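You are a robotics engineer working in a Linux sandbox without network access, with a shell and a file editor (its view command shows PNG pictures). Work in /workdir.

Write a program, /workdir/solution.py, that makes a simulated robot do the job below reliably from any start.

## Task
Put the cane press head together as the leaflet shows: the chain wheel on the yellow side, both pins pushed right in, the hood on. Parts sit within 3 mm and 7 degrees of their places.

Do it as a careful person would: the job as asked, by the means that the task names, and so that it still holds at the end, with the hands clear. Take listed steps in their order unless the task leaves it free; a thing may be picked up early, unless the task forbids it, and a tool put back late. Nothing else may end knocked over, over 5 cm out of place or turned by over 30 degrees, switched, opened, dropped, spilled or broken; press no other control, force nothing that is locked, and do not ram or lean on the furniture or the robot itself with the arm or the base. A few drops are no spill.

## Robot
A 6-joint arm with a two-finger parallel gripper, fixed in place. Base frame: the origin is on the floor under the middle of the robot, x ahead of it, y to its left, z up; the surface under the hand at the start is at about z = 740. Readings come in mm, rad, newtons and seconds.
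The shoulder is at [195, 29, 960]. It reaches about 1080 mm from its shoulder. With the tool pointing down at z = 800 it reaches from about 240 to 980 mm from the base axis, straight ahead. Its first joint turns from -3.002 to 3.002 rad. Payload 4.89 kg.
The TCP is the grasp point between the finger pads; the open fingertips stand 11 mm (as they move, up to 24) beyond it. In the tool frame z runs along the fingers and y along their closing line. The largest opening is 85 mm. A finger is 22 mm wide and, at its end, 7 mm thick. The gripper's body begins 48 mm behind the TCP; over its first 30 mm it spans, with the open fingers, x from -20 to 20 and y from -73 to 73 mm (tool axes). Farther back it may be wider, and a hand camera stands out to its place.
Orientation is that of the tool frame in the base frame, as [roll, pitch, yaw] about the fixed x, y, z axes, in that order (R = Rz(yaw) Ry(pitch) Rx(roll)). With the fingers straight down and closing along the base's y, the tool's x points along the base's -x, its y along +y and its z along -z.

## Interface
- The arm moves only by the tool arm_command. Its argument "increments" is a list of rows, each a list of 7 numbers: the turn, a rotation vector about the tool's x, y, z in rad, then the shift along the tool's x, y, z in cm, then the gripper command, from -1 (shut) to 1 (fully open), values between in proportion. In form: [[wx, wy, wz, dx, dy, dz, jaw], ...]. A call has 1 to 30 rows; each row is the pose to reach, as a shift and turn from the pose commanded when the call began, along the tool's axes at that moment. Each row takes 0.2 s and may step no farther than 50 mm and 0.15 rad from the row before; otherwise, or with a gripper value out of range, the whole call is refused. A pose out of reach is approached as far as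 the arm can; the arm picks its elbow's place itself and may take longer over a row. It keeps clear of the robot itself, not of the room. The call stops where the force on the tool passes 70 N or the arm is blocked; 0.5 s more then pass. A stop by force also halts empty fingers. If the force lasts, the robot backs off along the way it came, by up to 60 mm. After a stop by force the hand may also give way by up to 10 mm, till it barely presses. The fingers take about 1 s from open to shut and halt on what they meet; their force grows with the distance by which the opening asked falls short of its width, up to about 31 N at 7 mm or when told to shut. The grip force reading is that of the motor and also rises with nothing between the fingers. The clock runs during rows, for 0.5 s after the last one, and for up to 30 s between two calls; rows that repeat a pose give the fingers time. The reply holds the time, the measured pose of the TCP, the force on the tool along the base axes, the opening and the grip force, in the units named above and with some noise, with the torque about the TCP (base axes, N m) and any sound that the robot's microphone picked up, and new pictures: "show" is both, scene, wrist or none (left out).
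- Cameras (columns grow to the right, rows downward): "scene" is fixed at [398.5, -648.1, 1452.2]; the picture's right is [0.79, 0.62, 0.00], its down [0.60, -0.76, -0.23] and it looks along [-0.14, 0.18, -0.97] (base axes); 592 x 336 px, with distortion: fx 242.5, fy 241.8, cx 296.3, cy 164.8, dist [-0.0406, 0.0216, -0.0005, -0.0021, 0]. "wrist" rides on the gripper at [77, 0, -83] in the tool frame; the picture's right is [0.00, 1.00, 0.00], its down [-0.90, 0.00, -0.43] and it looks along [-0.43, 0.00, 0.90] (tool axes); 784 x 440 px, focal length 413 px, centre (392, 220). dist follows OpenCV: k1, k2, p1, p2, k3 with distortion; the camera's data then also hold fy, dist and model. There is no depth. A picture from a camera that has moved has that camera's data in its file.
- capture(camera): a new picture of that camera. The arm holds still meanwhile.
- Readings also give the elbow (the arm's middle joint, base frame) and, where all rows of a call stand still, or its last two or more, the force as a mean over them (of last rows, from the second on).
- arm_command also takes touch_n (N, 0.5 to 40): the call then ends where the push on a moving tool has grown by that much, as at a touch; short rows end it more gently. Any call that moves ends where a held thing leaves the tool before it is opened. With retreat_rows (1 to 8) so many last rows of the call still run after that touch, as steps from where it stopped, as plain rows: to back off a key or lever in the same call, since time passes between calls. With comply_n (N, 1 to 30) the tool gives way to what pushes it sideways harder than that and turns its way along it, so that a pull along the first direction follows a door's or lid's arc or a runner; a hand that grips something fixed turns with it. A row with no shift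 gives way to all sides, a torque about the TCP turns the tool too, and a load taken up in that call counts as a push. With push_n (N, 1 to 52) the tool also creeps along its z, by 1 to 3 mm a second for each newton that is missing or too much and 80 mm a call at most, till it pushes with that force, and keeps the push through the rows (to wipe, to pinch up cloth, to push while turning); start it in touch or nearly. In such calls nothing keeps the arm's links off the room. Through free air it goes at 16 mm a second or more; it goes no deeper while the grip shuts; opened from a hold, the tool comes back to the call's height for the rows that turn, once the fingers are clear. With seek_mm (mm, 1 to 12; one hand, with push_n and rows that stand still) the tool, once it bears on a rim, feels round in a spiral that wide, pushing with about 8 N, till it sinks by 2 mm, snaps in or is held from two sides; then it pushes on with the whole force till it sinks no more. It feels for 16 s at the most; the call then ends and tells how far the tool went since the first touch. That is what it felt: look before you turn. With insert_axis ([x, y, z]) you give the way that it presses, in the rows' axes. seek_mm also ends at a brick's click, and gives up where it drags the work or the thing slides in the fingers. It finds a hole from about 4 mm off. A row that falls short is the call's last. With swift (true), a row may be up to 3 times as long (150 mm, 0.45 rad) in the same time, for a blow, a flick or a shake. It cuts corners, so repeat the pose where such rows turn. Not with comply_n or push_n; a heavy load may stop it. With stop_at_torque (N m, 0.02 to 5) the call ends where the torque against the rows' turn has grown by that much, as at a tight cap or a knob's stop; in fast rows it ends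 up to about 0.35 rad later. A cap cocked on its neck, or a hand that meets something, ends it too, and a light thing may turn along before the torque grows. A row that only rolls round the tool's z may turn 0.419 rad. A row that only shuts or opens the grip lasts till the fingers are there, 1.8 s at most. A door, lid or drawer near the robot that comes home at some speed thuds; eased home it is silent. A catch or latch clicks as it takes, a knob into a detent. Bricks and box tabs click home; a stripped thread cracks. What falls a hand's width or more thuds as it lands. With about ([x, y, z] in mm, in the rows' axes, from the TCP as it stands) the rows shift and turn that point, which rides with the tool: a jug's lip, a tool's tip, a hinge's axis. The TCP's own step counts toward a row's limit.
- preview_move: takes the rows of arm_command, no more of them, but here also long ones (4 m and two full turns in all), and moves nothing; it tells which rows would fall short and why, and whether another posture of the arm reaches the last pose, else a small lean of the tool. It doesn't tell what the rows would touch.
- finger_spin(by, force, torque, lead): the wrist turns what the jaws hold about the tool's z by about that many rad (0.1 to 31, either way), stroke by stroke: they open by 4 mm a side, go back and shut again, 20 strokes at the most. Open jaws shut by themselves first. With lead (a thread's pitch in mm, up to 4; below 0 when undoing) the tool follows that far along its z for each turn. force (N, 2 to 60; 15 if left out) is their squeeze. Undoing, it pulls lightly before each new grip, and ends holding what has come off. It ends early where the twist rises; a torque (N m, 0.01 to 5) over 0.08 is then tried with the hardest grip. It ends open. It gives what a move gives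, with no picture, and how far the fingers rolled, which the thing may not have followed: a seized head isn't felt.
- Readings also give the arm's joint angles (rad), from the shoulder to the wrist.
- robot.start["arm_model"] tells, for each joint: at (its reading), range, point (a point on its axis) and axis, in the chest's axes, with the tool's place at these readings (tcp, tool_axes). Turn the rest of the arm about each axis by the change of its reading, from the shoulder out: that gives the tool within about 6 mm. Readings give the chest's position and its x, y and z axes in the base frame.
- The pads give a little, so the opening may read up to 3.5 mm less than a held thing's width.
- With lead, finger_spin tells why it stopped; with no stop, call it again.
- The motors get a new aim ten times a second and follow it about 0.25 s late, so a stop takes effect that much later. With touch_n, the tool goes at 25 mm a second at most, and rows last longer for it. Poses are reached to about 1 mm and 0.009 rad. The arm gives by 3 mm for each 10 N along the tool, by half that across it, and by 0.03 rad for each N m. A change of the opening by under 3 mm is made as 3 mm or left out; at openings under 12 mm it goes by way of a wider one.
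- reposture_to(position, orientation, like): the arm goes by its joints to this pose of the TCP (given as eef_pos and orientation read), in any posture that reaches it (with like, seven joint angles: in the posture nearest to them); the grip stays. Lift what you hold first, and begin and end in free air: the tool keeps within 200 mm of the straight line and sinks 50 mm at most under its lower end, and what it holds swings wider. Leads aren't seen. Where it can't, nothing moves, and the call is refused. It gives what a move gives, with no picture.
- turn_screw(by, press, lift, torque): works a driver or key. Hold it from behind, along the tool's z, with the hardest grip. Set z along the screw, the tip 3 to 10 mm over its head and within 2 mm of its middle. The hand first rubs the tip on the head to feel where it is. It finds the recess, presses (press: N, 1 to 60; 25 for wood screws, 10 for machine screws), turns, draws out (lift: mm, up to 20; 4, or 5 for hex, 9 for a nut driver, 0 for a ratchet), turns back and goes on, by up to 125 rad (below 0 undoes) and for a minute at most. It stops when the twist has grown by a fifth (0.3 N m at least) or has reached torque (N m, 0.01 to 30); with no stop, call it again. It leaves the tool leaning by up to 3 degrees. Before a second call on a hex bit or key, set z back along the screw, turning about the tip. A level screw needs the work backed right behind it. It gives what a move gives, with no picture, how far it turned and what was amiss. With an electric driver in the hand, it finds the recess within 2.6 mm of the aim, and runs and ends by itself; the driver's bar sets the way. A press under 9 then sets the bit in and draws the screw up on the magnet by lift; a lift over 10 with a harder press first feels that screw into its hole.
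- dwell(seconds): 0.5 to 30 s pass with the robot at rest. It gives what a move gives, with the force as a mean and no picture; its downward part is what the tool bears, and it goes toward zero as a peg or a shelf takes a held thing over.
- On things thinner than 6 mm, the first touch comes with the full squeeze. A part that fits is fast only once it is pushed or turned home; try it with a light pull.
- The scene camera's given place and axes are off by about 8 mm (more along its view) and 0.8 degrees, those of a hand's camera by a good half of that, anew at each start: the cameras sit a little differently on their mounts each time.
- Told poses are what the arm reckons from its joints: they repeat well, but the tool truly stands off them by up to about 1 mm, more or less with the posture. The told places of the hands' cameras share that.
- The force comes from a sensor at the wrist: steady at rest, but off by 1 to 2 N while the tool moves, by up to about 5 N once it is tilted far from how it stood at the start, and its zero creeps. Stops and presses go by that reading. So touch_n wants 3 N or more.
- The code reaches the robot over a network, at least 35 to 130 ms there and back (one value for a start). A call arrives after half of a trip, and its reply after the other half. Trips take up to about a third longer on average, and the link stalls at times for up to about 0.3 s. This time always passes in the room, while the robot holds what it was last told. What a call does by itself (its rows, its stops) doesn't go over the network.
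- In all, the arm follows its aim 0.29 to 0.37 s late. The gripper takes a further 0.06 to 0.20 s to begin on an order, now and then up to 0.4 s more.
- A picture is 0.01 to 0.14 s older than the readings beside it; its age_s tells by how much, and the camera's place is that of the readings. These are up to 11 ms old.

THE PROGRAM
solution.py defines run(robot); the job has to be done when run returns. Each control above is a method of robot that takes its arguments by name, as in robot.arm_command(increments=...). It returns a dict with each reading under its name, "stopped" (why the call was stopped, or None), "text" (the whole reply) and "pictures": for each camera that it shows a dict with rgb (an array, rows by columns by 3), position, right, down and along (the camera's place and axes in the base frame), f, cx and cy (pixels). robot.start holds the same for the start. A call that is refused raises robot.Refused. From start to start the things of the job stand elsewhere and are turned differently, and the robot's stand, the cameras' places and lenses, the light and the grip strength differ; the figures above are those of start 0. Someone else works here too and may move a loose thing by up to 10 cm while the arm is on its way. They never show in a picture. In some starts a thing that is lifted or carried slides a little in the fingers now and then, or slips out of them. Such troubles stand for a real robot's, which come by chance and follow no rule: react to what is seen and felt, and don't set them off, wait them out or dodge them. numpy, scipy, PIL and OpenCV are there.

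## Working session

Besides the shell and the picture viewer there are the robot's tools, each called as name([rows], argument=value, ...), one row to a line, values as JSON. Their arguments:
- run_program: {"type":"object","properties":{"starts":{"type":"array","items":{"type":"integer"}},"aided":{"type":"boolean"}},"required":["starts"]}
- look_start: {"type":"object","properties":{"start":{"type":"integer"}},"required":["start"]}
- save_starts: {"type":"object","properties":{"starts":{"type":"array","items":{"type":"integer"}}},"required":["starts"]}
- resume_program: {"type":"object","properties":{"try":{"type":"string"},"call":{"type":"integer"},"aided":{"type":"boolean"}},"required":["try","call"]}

Start 0 reads:
time: 0.0
eef_pos: [288.9, -435.7, 1063.2]
orientation: [-3.142, 0.0, 3.142]
force: [0.0, 0.0, 0.0]
ft_torque: [0.0, 0.0, 0.0]
opening: 85.1
finger_force: 0.1
joint angles: [-1.363, -0.024, 0.0, 1.799, 1.777, 1.571, -1.363]
elbow: [64.9, 11.0, 1385.0]
chest position: [0.1, -0.0, 960.1]
chest axes: [[1.0, 0.0002, 0.0], [-0.0002, 1.0, 0.0], [0.0, 0.0, 1.0]]
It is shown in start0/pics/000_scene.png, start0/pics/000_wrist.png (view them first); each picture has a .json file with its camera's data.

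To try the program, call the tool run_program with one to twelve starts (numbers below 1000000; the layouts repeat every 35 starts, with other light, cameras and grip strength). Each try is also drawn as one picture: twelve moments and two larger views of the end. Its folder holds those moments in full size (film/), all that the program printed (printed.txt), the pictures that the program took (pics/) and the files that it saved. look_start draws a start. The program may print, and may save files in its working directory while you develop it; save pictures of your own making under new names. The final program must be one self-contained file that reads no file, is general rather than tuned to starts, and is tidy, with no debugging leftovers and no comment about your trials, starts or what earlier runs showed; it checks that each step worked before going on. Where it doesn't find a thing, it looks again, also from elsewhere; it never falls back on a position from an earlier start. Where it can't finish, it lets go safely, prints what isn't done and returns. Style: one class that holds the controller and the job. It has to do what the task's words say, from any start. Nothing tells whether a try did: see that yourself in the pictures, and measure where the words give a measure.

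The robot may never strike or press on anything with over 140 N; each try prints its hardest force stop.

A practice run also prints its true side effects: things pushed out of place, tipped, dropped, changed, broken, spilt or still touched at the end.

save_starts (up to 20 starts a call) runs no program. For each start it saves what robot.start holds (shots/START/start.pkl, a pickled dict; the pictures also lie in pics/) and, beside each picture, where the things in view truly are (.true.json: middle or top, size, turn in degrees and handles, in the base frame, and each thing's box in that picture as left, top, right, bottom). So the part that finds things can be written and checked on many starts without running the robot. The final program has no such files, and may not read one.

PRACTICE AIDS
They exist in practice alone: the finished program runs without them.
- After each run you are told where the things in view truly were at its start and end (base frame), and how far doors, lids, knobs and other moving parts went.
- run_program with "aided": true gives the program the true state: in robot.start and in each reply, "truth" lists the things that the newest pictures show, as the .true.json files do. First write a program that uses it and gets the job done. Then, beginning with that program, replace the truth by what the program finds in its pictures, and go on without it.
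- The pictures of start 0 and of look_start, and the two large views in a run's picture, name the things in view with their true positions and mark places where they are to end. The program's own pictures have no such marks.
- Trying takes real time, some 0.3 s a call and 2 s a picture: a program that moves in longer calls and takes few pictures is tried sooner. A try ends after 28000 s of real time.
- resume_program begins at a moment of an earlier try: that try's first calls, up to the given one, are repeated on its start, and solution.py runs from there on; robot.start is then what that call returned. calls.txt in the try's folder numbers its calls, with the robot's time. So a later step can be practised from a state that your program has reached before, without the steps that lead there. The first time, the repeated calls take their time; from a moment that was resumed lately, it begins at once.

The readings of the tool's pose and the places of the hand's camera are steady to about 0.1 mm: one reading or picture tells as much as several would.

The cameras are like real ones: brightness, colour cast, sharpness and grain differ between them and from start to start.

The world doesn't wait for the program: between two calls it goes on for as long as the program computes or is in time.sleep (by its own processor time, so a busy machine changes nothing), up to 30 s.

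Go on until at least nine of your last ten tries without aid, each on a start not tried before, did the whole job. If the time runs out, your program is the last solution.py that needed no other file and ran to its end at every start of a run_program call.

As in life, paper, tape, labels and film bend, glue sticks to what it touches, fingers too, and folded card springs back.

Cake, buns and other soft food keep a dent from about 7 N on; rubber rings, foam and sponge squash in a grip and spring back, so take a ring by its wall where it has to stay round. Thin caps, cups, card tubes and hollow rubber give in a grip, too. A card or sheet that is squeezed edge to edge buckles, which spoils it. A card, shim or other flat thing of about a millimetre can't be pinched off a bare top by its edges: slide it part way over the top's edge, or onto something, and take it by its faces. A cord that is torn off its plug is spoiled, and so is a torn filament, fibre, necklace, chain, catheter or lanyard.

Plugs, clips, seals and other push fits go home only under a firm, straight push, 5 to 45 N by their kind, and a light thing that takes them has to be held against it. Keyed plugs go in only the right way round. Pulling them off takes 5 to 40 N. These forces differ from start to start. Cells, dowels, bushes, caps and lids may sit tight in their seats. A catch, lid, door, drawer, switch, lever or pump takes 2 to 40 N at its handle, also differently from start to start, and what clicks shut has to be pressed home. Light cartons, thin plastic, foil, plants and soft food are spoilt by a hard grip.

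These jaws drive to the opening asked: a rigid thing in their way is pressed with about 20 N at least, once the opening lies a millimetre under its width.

```bash
cd /workdir; ls -laR . | head -50; cat start0/pics/*.json; nproc; python3 -c "import cv2, numpy, scipy; print(cv2.__version__, numpy.__version__, scipy.__version__)"
```

```text
.:
total 16
drwxr-xr-x  4 agent agent 4096 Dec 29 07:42 .
drwxr-xr-x 22 root  root  4096 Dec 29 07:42 ..
drwxr-xr-x  2 agent agent 4096 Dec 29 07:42 pics
drwxr-xr-x  3 agent agent 4096 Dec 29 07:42 start0

./pics:
total 8
drwxr-xr-x 2 agent agent 4096 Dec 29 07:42 .
drwxr-xr-x 4 agent agent 4096 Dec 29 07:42 ..

./start0:
total 12
drwxr-xr-x 3 agent agent 4096 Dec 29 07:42 .
drwxr-xr-x 4 agent agent 4096 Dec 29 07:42 ..
drwxr-xr-x 2 agent agent 4096 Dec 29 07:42 pics

./start0/pics:
total 768
drwxr-xr-x 2 agent agent   4096 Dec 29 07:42 .
drwxr-xr-x 3 agent agent   4096 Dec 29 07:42 ..
-rw-r--r-- 1 agent agent    275 Jan  1  1970 000_scene.json
-rw-r--r-- 1 agent agent 291658 Jan  1  1970 000_scene.png
-rw-r--r-- 1 agent agent    190 Jan  1  1970 000_wrist.json
-rw-r--r-- 1 agent agent 471668 Jan  1  1970 000_wrist.png
{"position": [398.5, -648.1, 1452.2], "right": [0.7855, 0.6188, 0.0], "down": [0.6019, -0.764, -0.2325], "along": [-0.1439, 0.1826, -0.9726], "f": 242.5, "cx": 296.3, "cy": 164.8, "fy": 241.8, "dist": [-0.0406, 0.0216, -0.0005, -0.0021, 0], "model": "radial", "age_s": 0.089}{"position": [212.5, -436.7, 1146.7], "right": [0.0001, 1.0, 0.0001], "down": [0.9025, -0.0002, 0.4306], "along": [0.4306, 0.0, -0.9025], "f": 413.1, "cx": 392.0, "cy": 220.0, "age_s": 0.03}2
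4.12.0 2.3.5 1.16.1
```

View /workdir/start0/pics/000_scene.png

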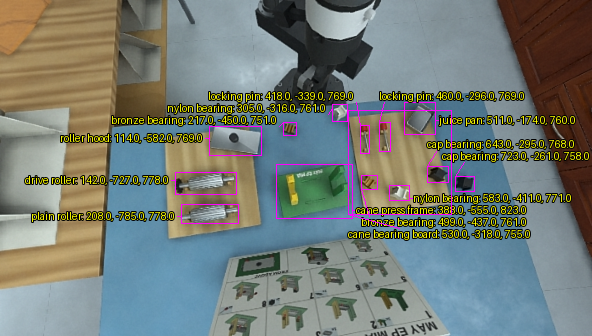

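View /workdir/start0/pics/000_wrist.png

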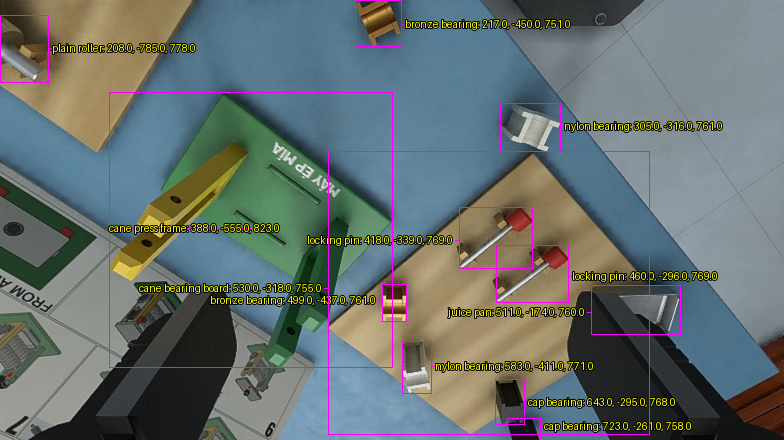

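save_starts(starts=[0,1,2,3,4,5,6,7,8,9,10,11,12,13,14,15,16,17,18,19])

```text
shots/0: start.pkl, pics/000_scene.true.json, pics/000_wrist.true.json
shots/1: start.pkl, pics/000_scene.true.json, pics/000_wrist.true.json
shots/2: start.pkl, pics/000_scene.true.json, pics/000_wrist.true.json
shots/3: start.pkl, pics/000_scene.true.json, pics/000_wrist.true.json
shots/4: start.pkl, pics/000_scene.true.json, pics/000_wrist.true.json
shots/5: start.pkl, pics/000_scene.true.json, pics/000_wrist.true.json
shots/6: start.pkl, pics/000_scene.true.json, pics/000_wrist.true.json
shots/7: start.pkl, pics/000_scene.true.json, pics/000_wrist.true.json
shots/8: start.pkl, pics/000_scene.true.json, pics/000_wrist.true.json
shots/9: start.pkl, pics/000_scene.true.json, pics/000_wrist.true.json
shots/10: start.pkl, pics/000_scene.true.json, pics/000_wrist.true.json
shots/11: start.pkl, pics/000_scene.true.json, pics/000_wrist.true.json
shots/12: start.pkl, pics/000_scene.true.json, pics/000_wrist.true.json
shots/13: start.pkl, pics/000_scene.true.json, pics/000_wrist.true.json
shots/14: start.pkl, pics/000_scene.true.json, pics/000_wrist.true.json
shots/15: start.pkl, pics/000_scene.true.json, pics/000_wrist.true.json
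shots/16: start.pkl, pics/000_scene.true.json, pics/000_wrist.true.json
shots/17: start.pkl, pics/000_scene.true.json, pics/000_wrist.true.json
shots/18: start.pkl, pics/000_scene.true.json, pics/000_wrist.true.json
shots/19: start.pkl, pics/000_scene.true.json, pics/000_wrist.true.json
```

look_start(start=1)

```text
time: 0.0
eef_pos: [532.9, 172.0, 1058.3]
orientation: [3.142, 0.0, -3.14]
force: [0.0, 0.0, 0.0]
ft_torque: [0.0, 0.0, 0.0]
opening: 85.1
finger_force: 0.1
joint angles: [0.079, 0.005, 0.0, 1.784, 1.787, 1.571, 0.077]
elbow: [62.1, 6.8, 1385.0]
chest position: [-0.0, -0.1, 960.1]
chest axes: [[1.0, -0.0002, 0.0], [0.0002, 1.0, 0.0], [0.0, 0.0, 1.0]]
pictures: runs/002_start1/pics/000_scene.png, runs/002_start1/pics/000_wrist.png
```

```bash
cd /workdir; ls -R shots/0; cat shots/0/pics/000_scene.true.json; echo; cat shots/0/pics/000_wrist.true.json; python3 -c "
import pickle
d=pickle.load(open('shots/0/start.pkl','rb'))
for k,v in d.items():
    if k=='pictures':
        for c,p in v.items(): print(c,{a:(b if a!='rgb' else b.shape) for a,b in p.items()})
    else: print(k,v)
"
```

```text
shots/0:
pics
start.pkl

shots/0/pics:
000_scene.json
000_scene.png
000_scene.true.json
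000_wrist.json
000_wrist.png
000_wrist.true.json
{"time_s": 0.0, "things": [{"name": "cane press frame", "centre": [388.0, -555.0, 823.0], "size": [200.0, 124.0, 166.0], "yaw": -130.0, "tilt": 0, "foot_top_z": [740.0, 906.0], "box": [276, 164, 352, 218]}, {"name": "bronze bearing", "centre": [217.0, -450.0, 751.0], "size": [26.0, 34.0, 22.0], "yaw": -66.0, "tilt": 0, "foot_top_z": [740.0, 762.0], "box": [283, 122, 296, 135]}, {"name": "bronze bearing", "centre": [499.0, -437.0, 761.0], "size": [26.0, 34.0, 22.0], "yaw": -90.0, "tilt": 0, "foot_top_z": [750.0, 772.0], "box": [361, 175, 377, 189]}, {"name": "nylon bearing", "centre": [583.0, -411.0, 771.0], "size": [26.0, 34.0, 42.0], "yaw": 103.0, "tilt": 0, "foot_top_z": [750.0, 792.0], "box": [389, 185, 409, 200]}, {"name": "nylon bearing", "centre": [305.0, -316.0, 761.0], "size": [26.0, 34.0, 42.0], "yaw": -17.0, "tilt": 0, "foot_top_z": [740.0, 782.0], "box": [332, 104, 347, 121]}, {"name": "cap bearing", "centre": [723.0, -261.0, 758.0], "size": [26.0, 34.0, 36.0], "yaw": -161.0, "tilt": 0, "foot_top_z": [740.0, 776.0], "box": [455, 176, 474, 191]}, {"name": "cap bearing", "centre": [643.0, -295.0, 768.0], "size": [26.0, 34.0, 36.0], "yaw": 96.0, "tilt": 0, "foot_top_z": [750.0, 786.0], "box": [427, 166, 448, 182]}, {"name": "juice pan", "centre": [511.0, -174.0, 760.0], "size": [88.0, 56.0, 20.0], "yaw": -88.0, "tilt": 0, "foot_top_z": [750.0, 770.0], "box": [404, 102, 435, 134]}, {"name": "locking pin", "centre": [460.0, -296.0, 769.0], "size": [20.0, 20.0, 86.0], "yaw": -135.0, "tilt": 90, "foot_top_z": [757.0, 782.0], "box": [379, 122, 390, 151]}, {"name": "locking pin", "centre": [418.0, -339.0, 769.0], "size": [20.0, 20.0, 86.0], "yaw": -135.0, "tilt": 90, "foot_top_z": [757.0, 782.0], "box": [360, 125, 369, 153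]}, {"name": "drive roller", "centre": [142.0, -727.0, 778.0], "size": [42.0, 42.0, 159.0], "yaw": -42.0, "tilt": 90, "foot_top_z": [755.0, 801.0], "box": [175, 172, 236, 194]}, {"name": "plain roller", "centre": [208.0, -785.0, 778.0], "size": [40.0, 40.0, 154.0], "yaw": -42.0, "tilt": 90, "foot_top_z": [756.0, 800.0], "box": [181, 204, 238, 223]}, {"name": "roller hood", "centre": [114.0, -582.0, 769.0], "size": [145.0, 69.0, 38.0], "yaw": 31.0, "tilt": 0, "foot_top_z": [750.0, 788.0], "box": [209, 126, 261, 155]}, {"name": "cane bearing board", "centre": [530.0, -318.0, 755.0], "size": [260.0, 300.0, 30.0], "yaw": -135.0, "tilt": 0, "foot_top_z": [740.0, 770.0], "box": [348, 110, 451, 214]}]}
{"time_s": 0.0, "things": [{"name": "cane press frame", "centre": [388.0, -555.0, 823.0], "size": [200.0, 124.0, 166.0], "yaw": -130.0, "tilt": 0, "foot_top_z": [740.0, 906.0], "box": [109, 92, 392, 367]}, {"name": "bronze bearing", "centre": [217.0, -450.0, 751.0], "size": [26.0, 34.0, 22.0], "yaw": -66.0, "tilt": 0, "foot_top_z": [740.0, 762.0], "box": [355, 0, 401, 46]}, {"name": "bronze bearing", "centre": [499.0, -437.0, 761.0], "size": [26.0, 34.0, 22.0], "yaw": -90.0, "tilt": 0, "foot_top_z": [750.0, 772.0], "box": [382, 284, 406, 321]}, {"name": "nylon bearing", "centre": [583.0, -411.0, 771.0], "size": [26.0, 34.0, 42.0], "yaw": 103.0, "tilt": 0, "foot_top_z": [750.0, 792.0], "box": [402, 341, 431, 393]}, {"name": "nylon bearing", "centre": [305.0, -316.0, 761.0], "size": [26.0, 34.0, 42.0], "yaw": -17.0, "tilt": 0, "foot_top_z": [740.0, 782.0], "box": [500, 103, 560, 151]}, {"name": "cap bearing", "centre": [723.0, -261.0, 758.0], "size": [26.0, 34.0, 36.0], "yaw": -161.0, "tilt": 0, "foot_top_z": [740.0, 776.0], "box": [507, 418, 540, 440]}, {"name": "cap bearing", "centre":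 [643.0, -295.0, 768.0], "size": [26.0, 34.0, 36.0], "yaw": 96.0, "tilt": 0, "foot_top_z": [750.0, 786.0], "box": [495, 379, 524, 424]}, {"name": "juice pan", "centre": [511.0, -174.0, 760.0], "size": [88.0, 56.0, 20.0], "yaw": -88.0, "tilt": 0, "foot_top_z": [750.0, 770.0], "box": [591, 285, 680, 334]}, {"name": "locking pin", "centre": [460.0, -296.0, 769.0], "size": [20.0, 20.0, 86.0], "yaw": -135.0, "tilt": 90, "foot_top_z": [757.0, 782.0], "box": [496, 245, 568, 302]}, {"name": "locking pin", "centre": [418.0, -339.0, 769.0], "size": [20.0, 20.0, 86.0], "yaw": -135.0, "tilt": 90, "foot_top_z": [757.0, 782.0], "box": [459, 207, 532, 268]}, {"name": "drive roller", "centre": [142.0, -727.0, 778.0], "size": [42.0, 42.0, 159.0], "yaw": -42.0, "tilt": 90, "foot_top_z": [755.0, 801.0]}, {"name": "plain roller", "centre": [208.0, -785.0, 778.0], "size": [40.0, 40.0, 154.0], "yaw": -42.0, "tilt": 90, "foot_top_z": [756.0, 800.0], "box": [0, 15, 48, 82]}, {"name": "roller hood", "centre": [114.0, -582.0, 769.0], "size": [145.0, 69.0, 38.0], "yaw": 31.0, "tilt": 0, "foot_top_z": [750.0, 788.0]}, {"name": "cane bearing board", "centre": [530.0, -318.0, 755.0], "size": [260.0, 300.0, 30.0], "yaw": -135.0, "tilt": 0, "foot_top_z": [740.0, 770.0], "box": [328, 151, 649, 434]}]}stopped None
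text time: 0.0
eef_pos: [288.9, -435.7, 1063.2]
orientation: [-3.142, 0.0, 3.142]
force: [0.0, 0.0, 0.0]
ft_torque: [0.0, 0.0, 0.0]
opening: 85.1
finger_force: 0.1
joint angles: [-1.363, -0.024, 0.0, 1.799, 1.777, 1.571, -1.363]
elbow: [64.9, 11.0, 1385.0]
chest position: [0.1, -0.0, 960.1]
chest axes: [[1.0, 0.0002, 0.0], [-0.0002, 1.0, 0.0], [0.0, 0.0, 1.0]]
time 0.0
eef_pos [288.9, -435.7, 1063.2]
orientation [-3.142, 0.0, 3.142]
force [0.0, 0.0, 0.0]
ft_torque [0.0, 0.0, 0.0]
opening 85.1
finger_force 0.1
joint angles [-1.363, -0.024, 0.0, 1.799, 1.777, 1.571, -1.363]
elbow [64.9, 11.0, 1385.0]
chest position [0.1, -0.0, 960.1]
chest axes [[1.0, 0.0002, 0.0], [-0.0002, 1.0, 0.0], [0.0, 0.0, 1.0]]
scene {'position': array([ 398.5, -648.1, 1452.2]), 'right': array([0.7855, 0.6188, 0.    ]), 'down': array([ 0.6019, -0.764 , -0.2325]), 'along': array([-0.1439,  0.1826, -0.9726]), 'f': 242.5, 'cx': 296.3, 'cy': 164.8, 'fy': 241.8, 'dist': array([-0.0406,  0.0216, -0.0005, -0.0021,  0.    ]), 'model': 'radial', 'age_s': 0.089, 'rgb': (336, 592, 3)}
wrist {'position': array([ 212.5, -436.7, 1146.7]), 'right': array([1.e-04, 1.e+00, 1.e-04]), 'down': array([ 9.025e-01, -2.000e-04,  4.306e-01]), 'along': array([ 0.4306,  0.    , -0.9025]), 'f': 413.1, 'cx': 392.0, 'cy': 220.0, 'age_s': 0.03, 'rgb': (440, 784, 3)}
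arm_model {'at': [-1.36275, -0.02374, 0.0, 1.79943, 1.77587, 1.57149, -1.3631], 'range': [[-2.96706, 2.96706], [-1.65806, 1.95477], [0.0, 0.0], [0.03491, 2.86234], [-1.15192, 4.76475], [-2.96706, 2.96706], [-3.05433, 3.05433]], 'point': [[60.0, 0.0, 0.0], [195.0, 28.5, 0.0], [195.0, 28.5, 0.0], [64.8, 11.3, 424.9], [144.1, -364.2, 345.2], [268.3, -337.9, 345.2], [288.9, -435.8, 245.2]], 'axis': [[0.0, 0.0, 1.0], [0.9784, 0.2066, 0.0], [0.0, 0.0, 0.0], [0.9784, 0.2066, 0.0], [-0.9784, -0.2066, 0.0], [-0.2066, 0.9784, -0.0003], [-0.0006, -0.0005, -1.0]], 'slides': [False, False, False, False, False, False, False], 'tcp': [288.8, -435.9, 103.1], 'tool_axes': [[-1.0, -0.0004, 0.0006], [-0.0004, 1.0, -0.0005], [-0.0006, -0.0005, -1.0]]}
```

View /workdir/runs/002_start1/pics/000_scene.png

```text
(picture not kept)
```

View /workdir/runs/002_start1/pics/000_wrist.png

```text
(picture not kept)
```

save_starts(starts=[20,21,22,23,24,25,26,27,28,29,30,31,32,33,34])

```text
shots/20: start.pkl, pics/000_scene.true.json, pics/000_wrist.true.json
shots/21: start.pkl, pics/000_scene.true.json, pics/000_wrist.true.json
shots/22: start.pkl, pics/000_scene.true.json, pics/000_wrist.true.json
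shots/23: start.pkl, pics/000_scene.true.json, pics/000_wrist.true.json
shots/24: start.pkl, pics/000_scene.true.json, pics/000_wrist.true.json
shots/25: start.pkl, pics/000_scene.true.json, pics/000_wrist.true.json
shots/26: start.pkl, pics/000_scene.true.json, pics/000_wrist.true.json
shots/27: start.pkl, pics/000_scene.true.json, pics/000_wrist.true.json
shots/28: start.pkl, pics/000_scene.true.json, pics/000_wrist.true.json
shots/29: start.pkl, pics/000_scene.true.json, pics/000_wrist.true.json
shots/30: start.pkl, pics/000_scene.true.json, pics/000_wrist.true.json
shots/31: start.pkl, pics/000_scene.true.json, pics/000_wrist.true.json
shots/32: start.pkl, pics/000_scene.true.json, pics/000_wrist.true.json
shots/33: start.pkl, pics/000_scene.true.json, pics/000_wrist.true.json
shots/34: start.pkl, pics/000_scene.true.json, pics/000_wrist.true.json
```

```bash
cd /workdir; mkdir -p tmp; python3 -c "
import cv2, numpy as np
for cam in ['scene','wrist']:
  for g in range(3):
    ims=[]
    for s in range(g*12,g*12+12):
        im=cv2.imread(f'shots/{s}/pics/000_{cam}.png') if s<35 else None
        if im is None: im=np.zeros((336,592,3),np.uint8)
        print(cam,s,im.shape)
        im=cv2.resize(im,(592,336)); cv2.putText(im,str(s),(5,25),0,0.9,(0,255,255),2); ims.append(im)
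    cv2.imwrite(f'tmp/m_{cam}{g}.png',np.vstack([np.hstack(ims[i*3:i*3+3]) for i in range(4)]))
" | awk '{print $1,$3,$4}' | sort | uniq -c
```

```text
     36 scene (336, 592,
      1 wrist (336, 592,
     35 wrist (440, 784,
```

View /workdir/tmp/m_scene0.png

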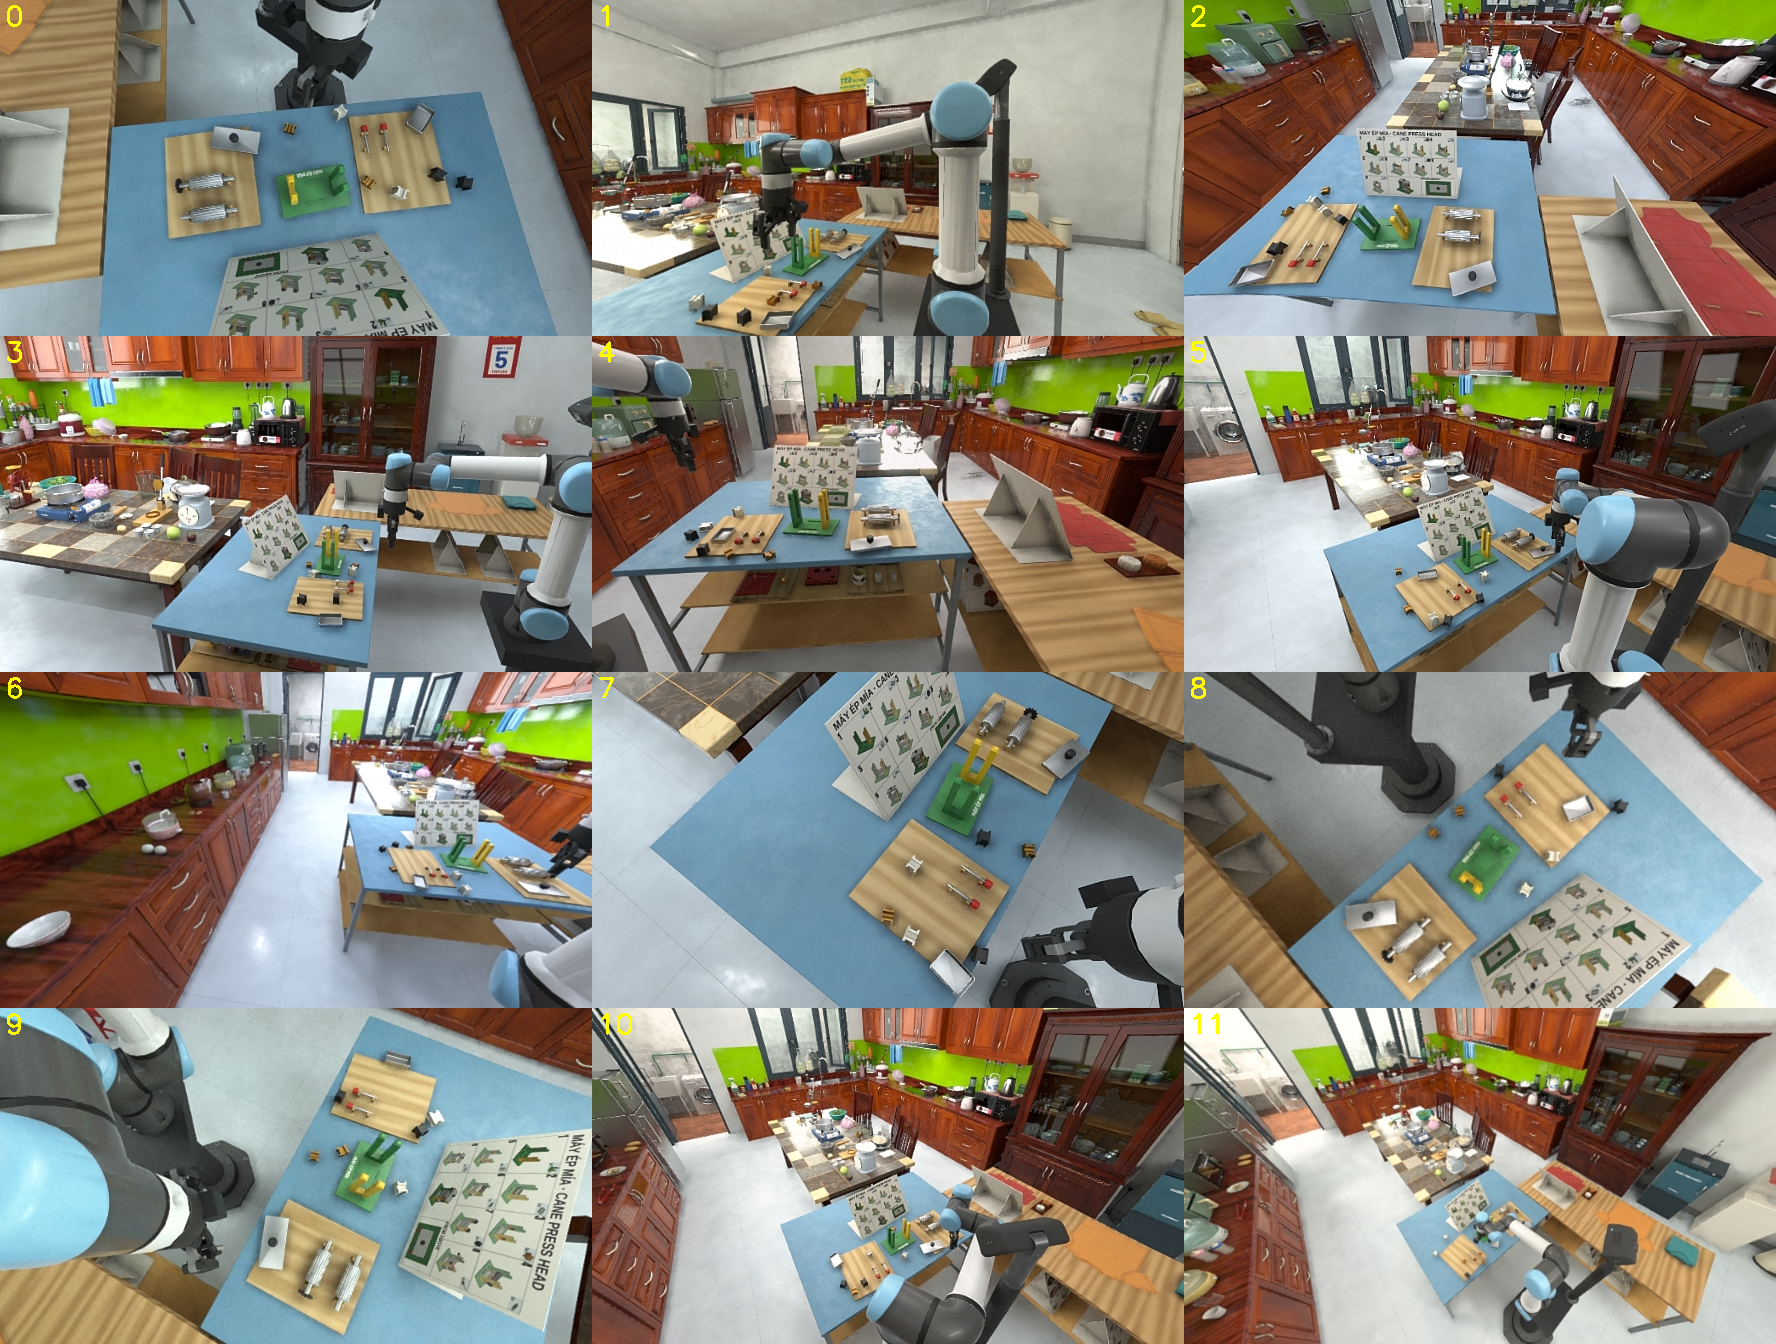

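View /workdir/tmp/m_wrist0.png

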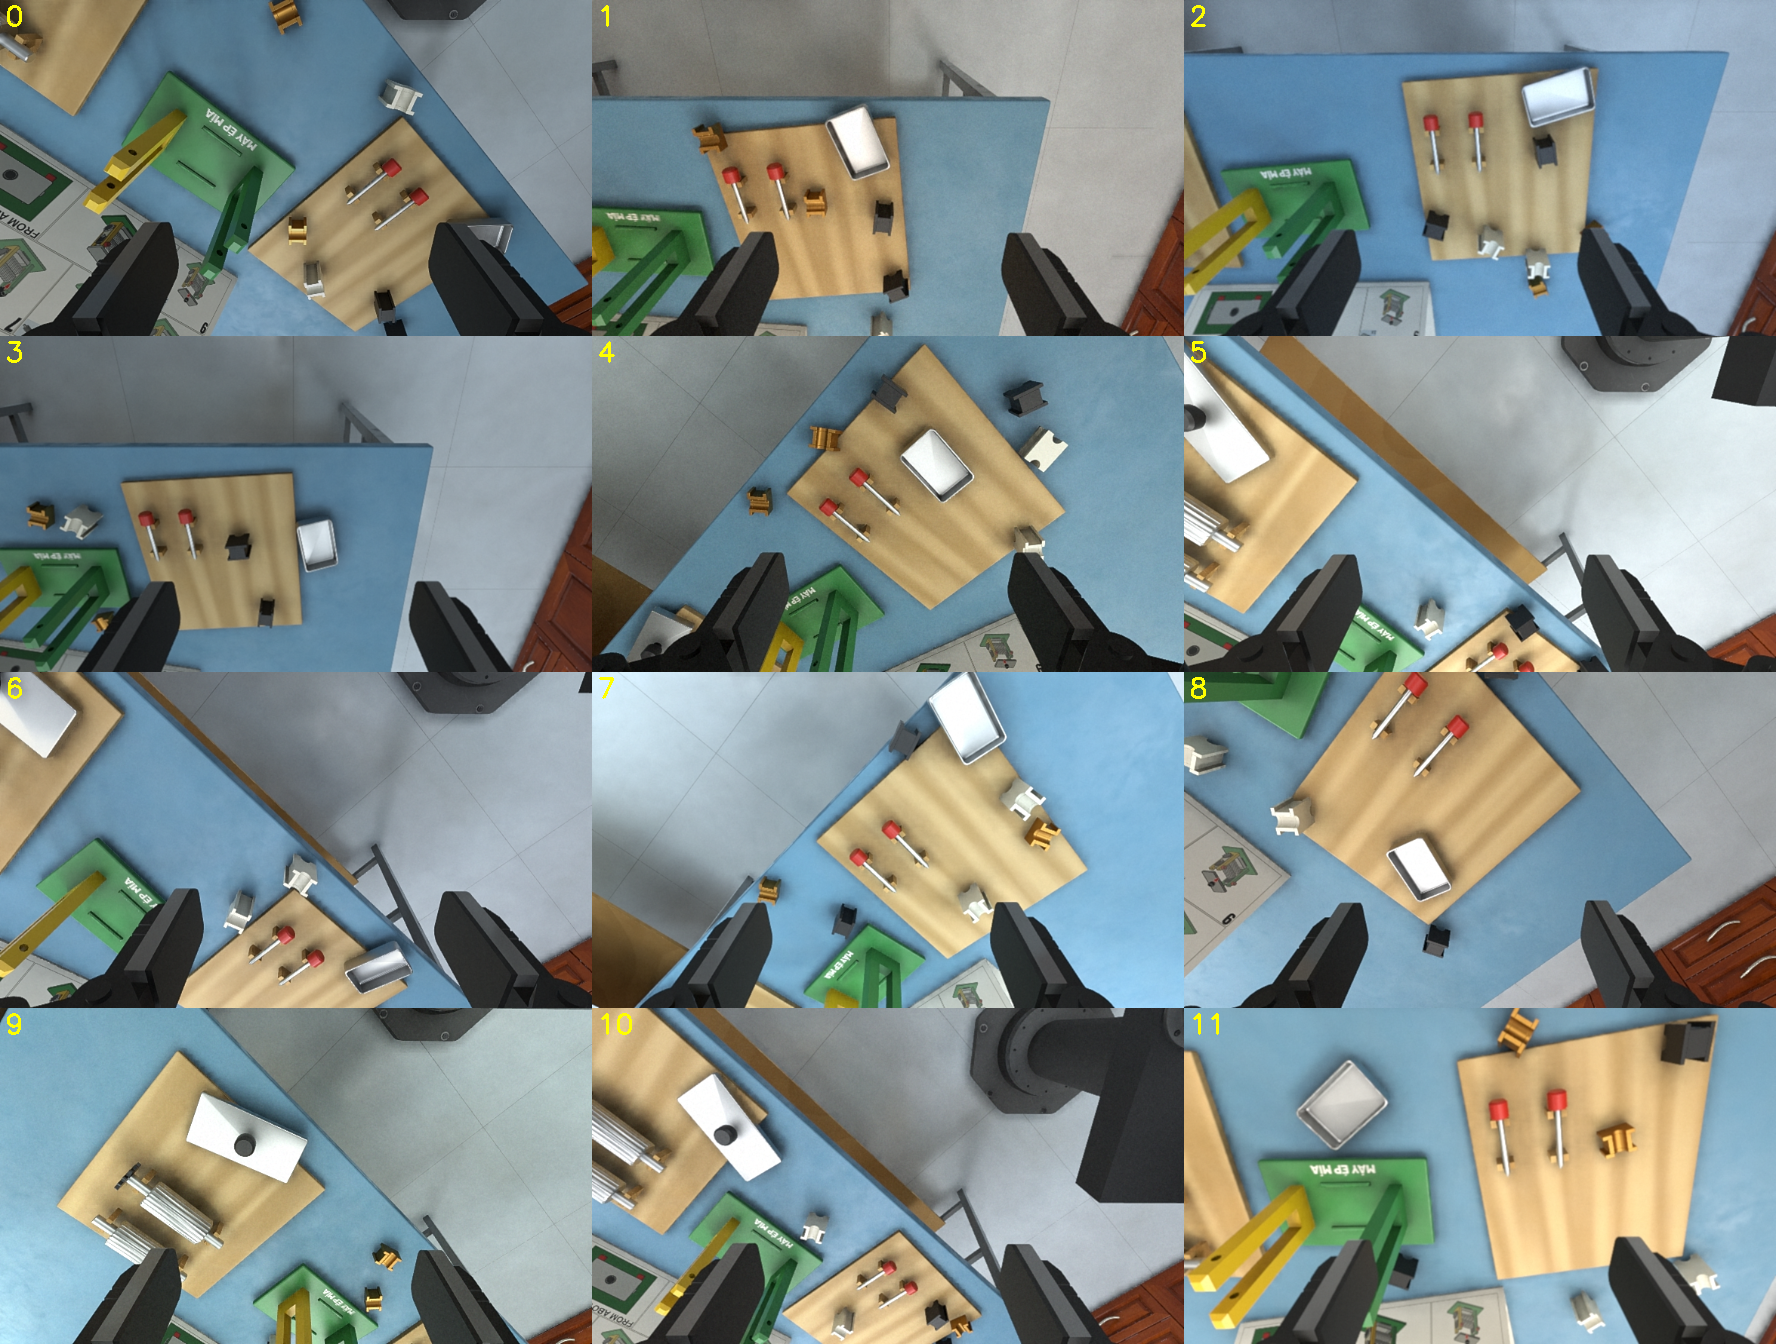

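```bash
cd /workdir; ls; ls shots | wc -l
```

```text
pics
runs
shots
start0
tmp
35
```

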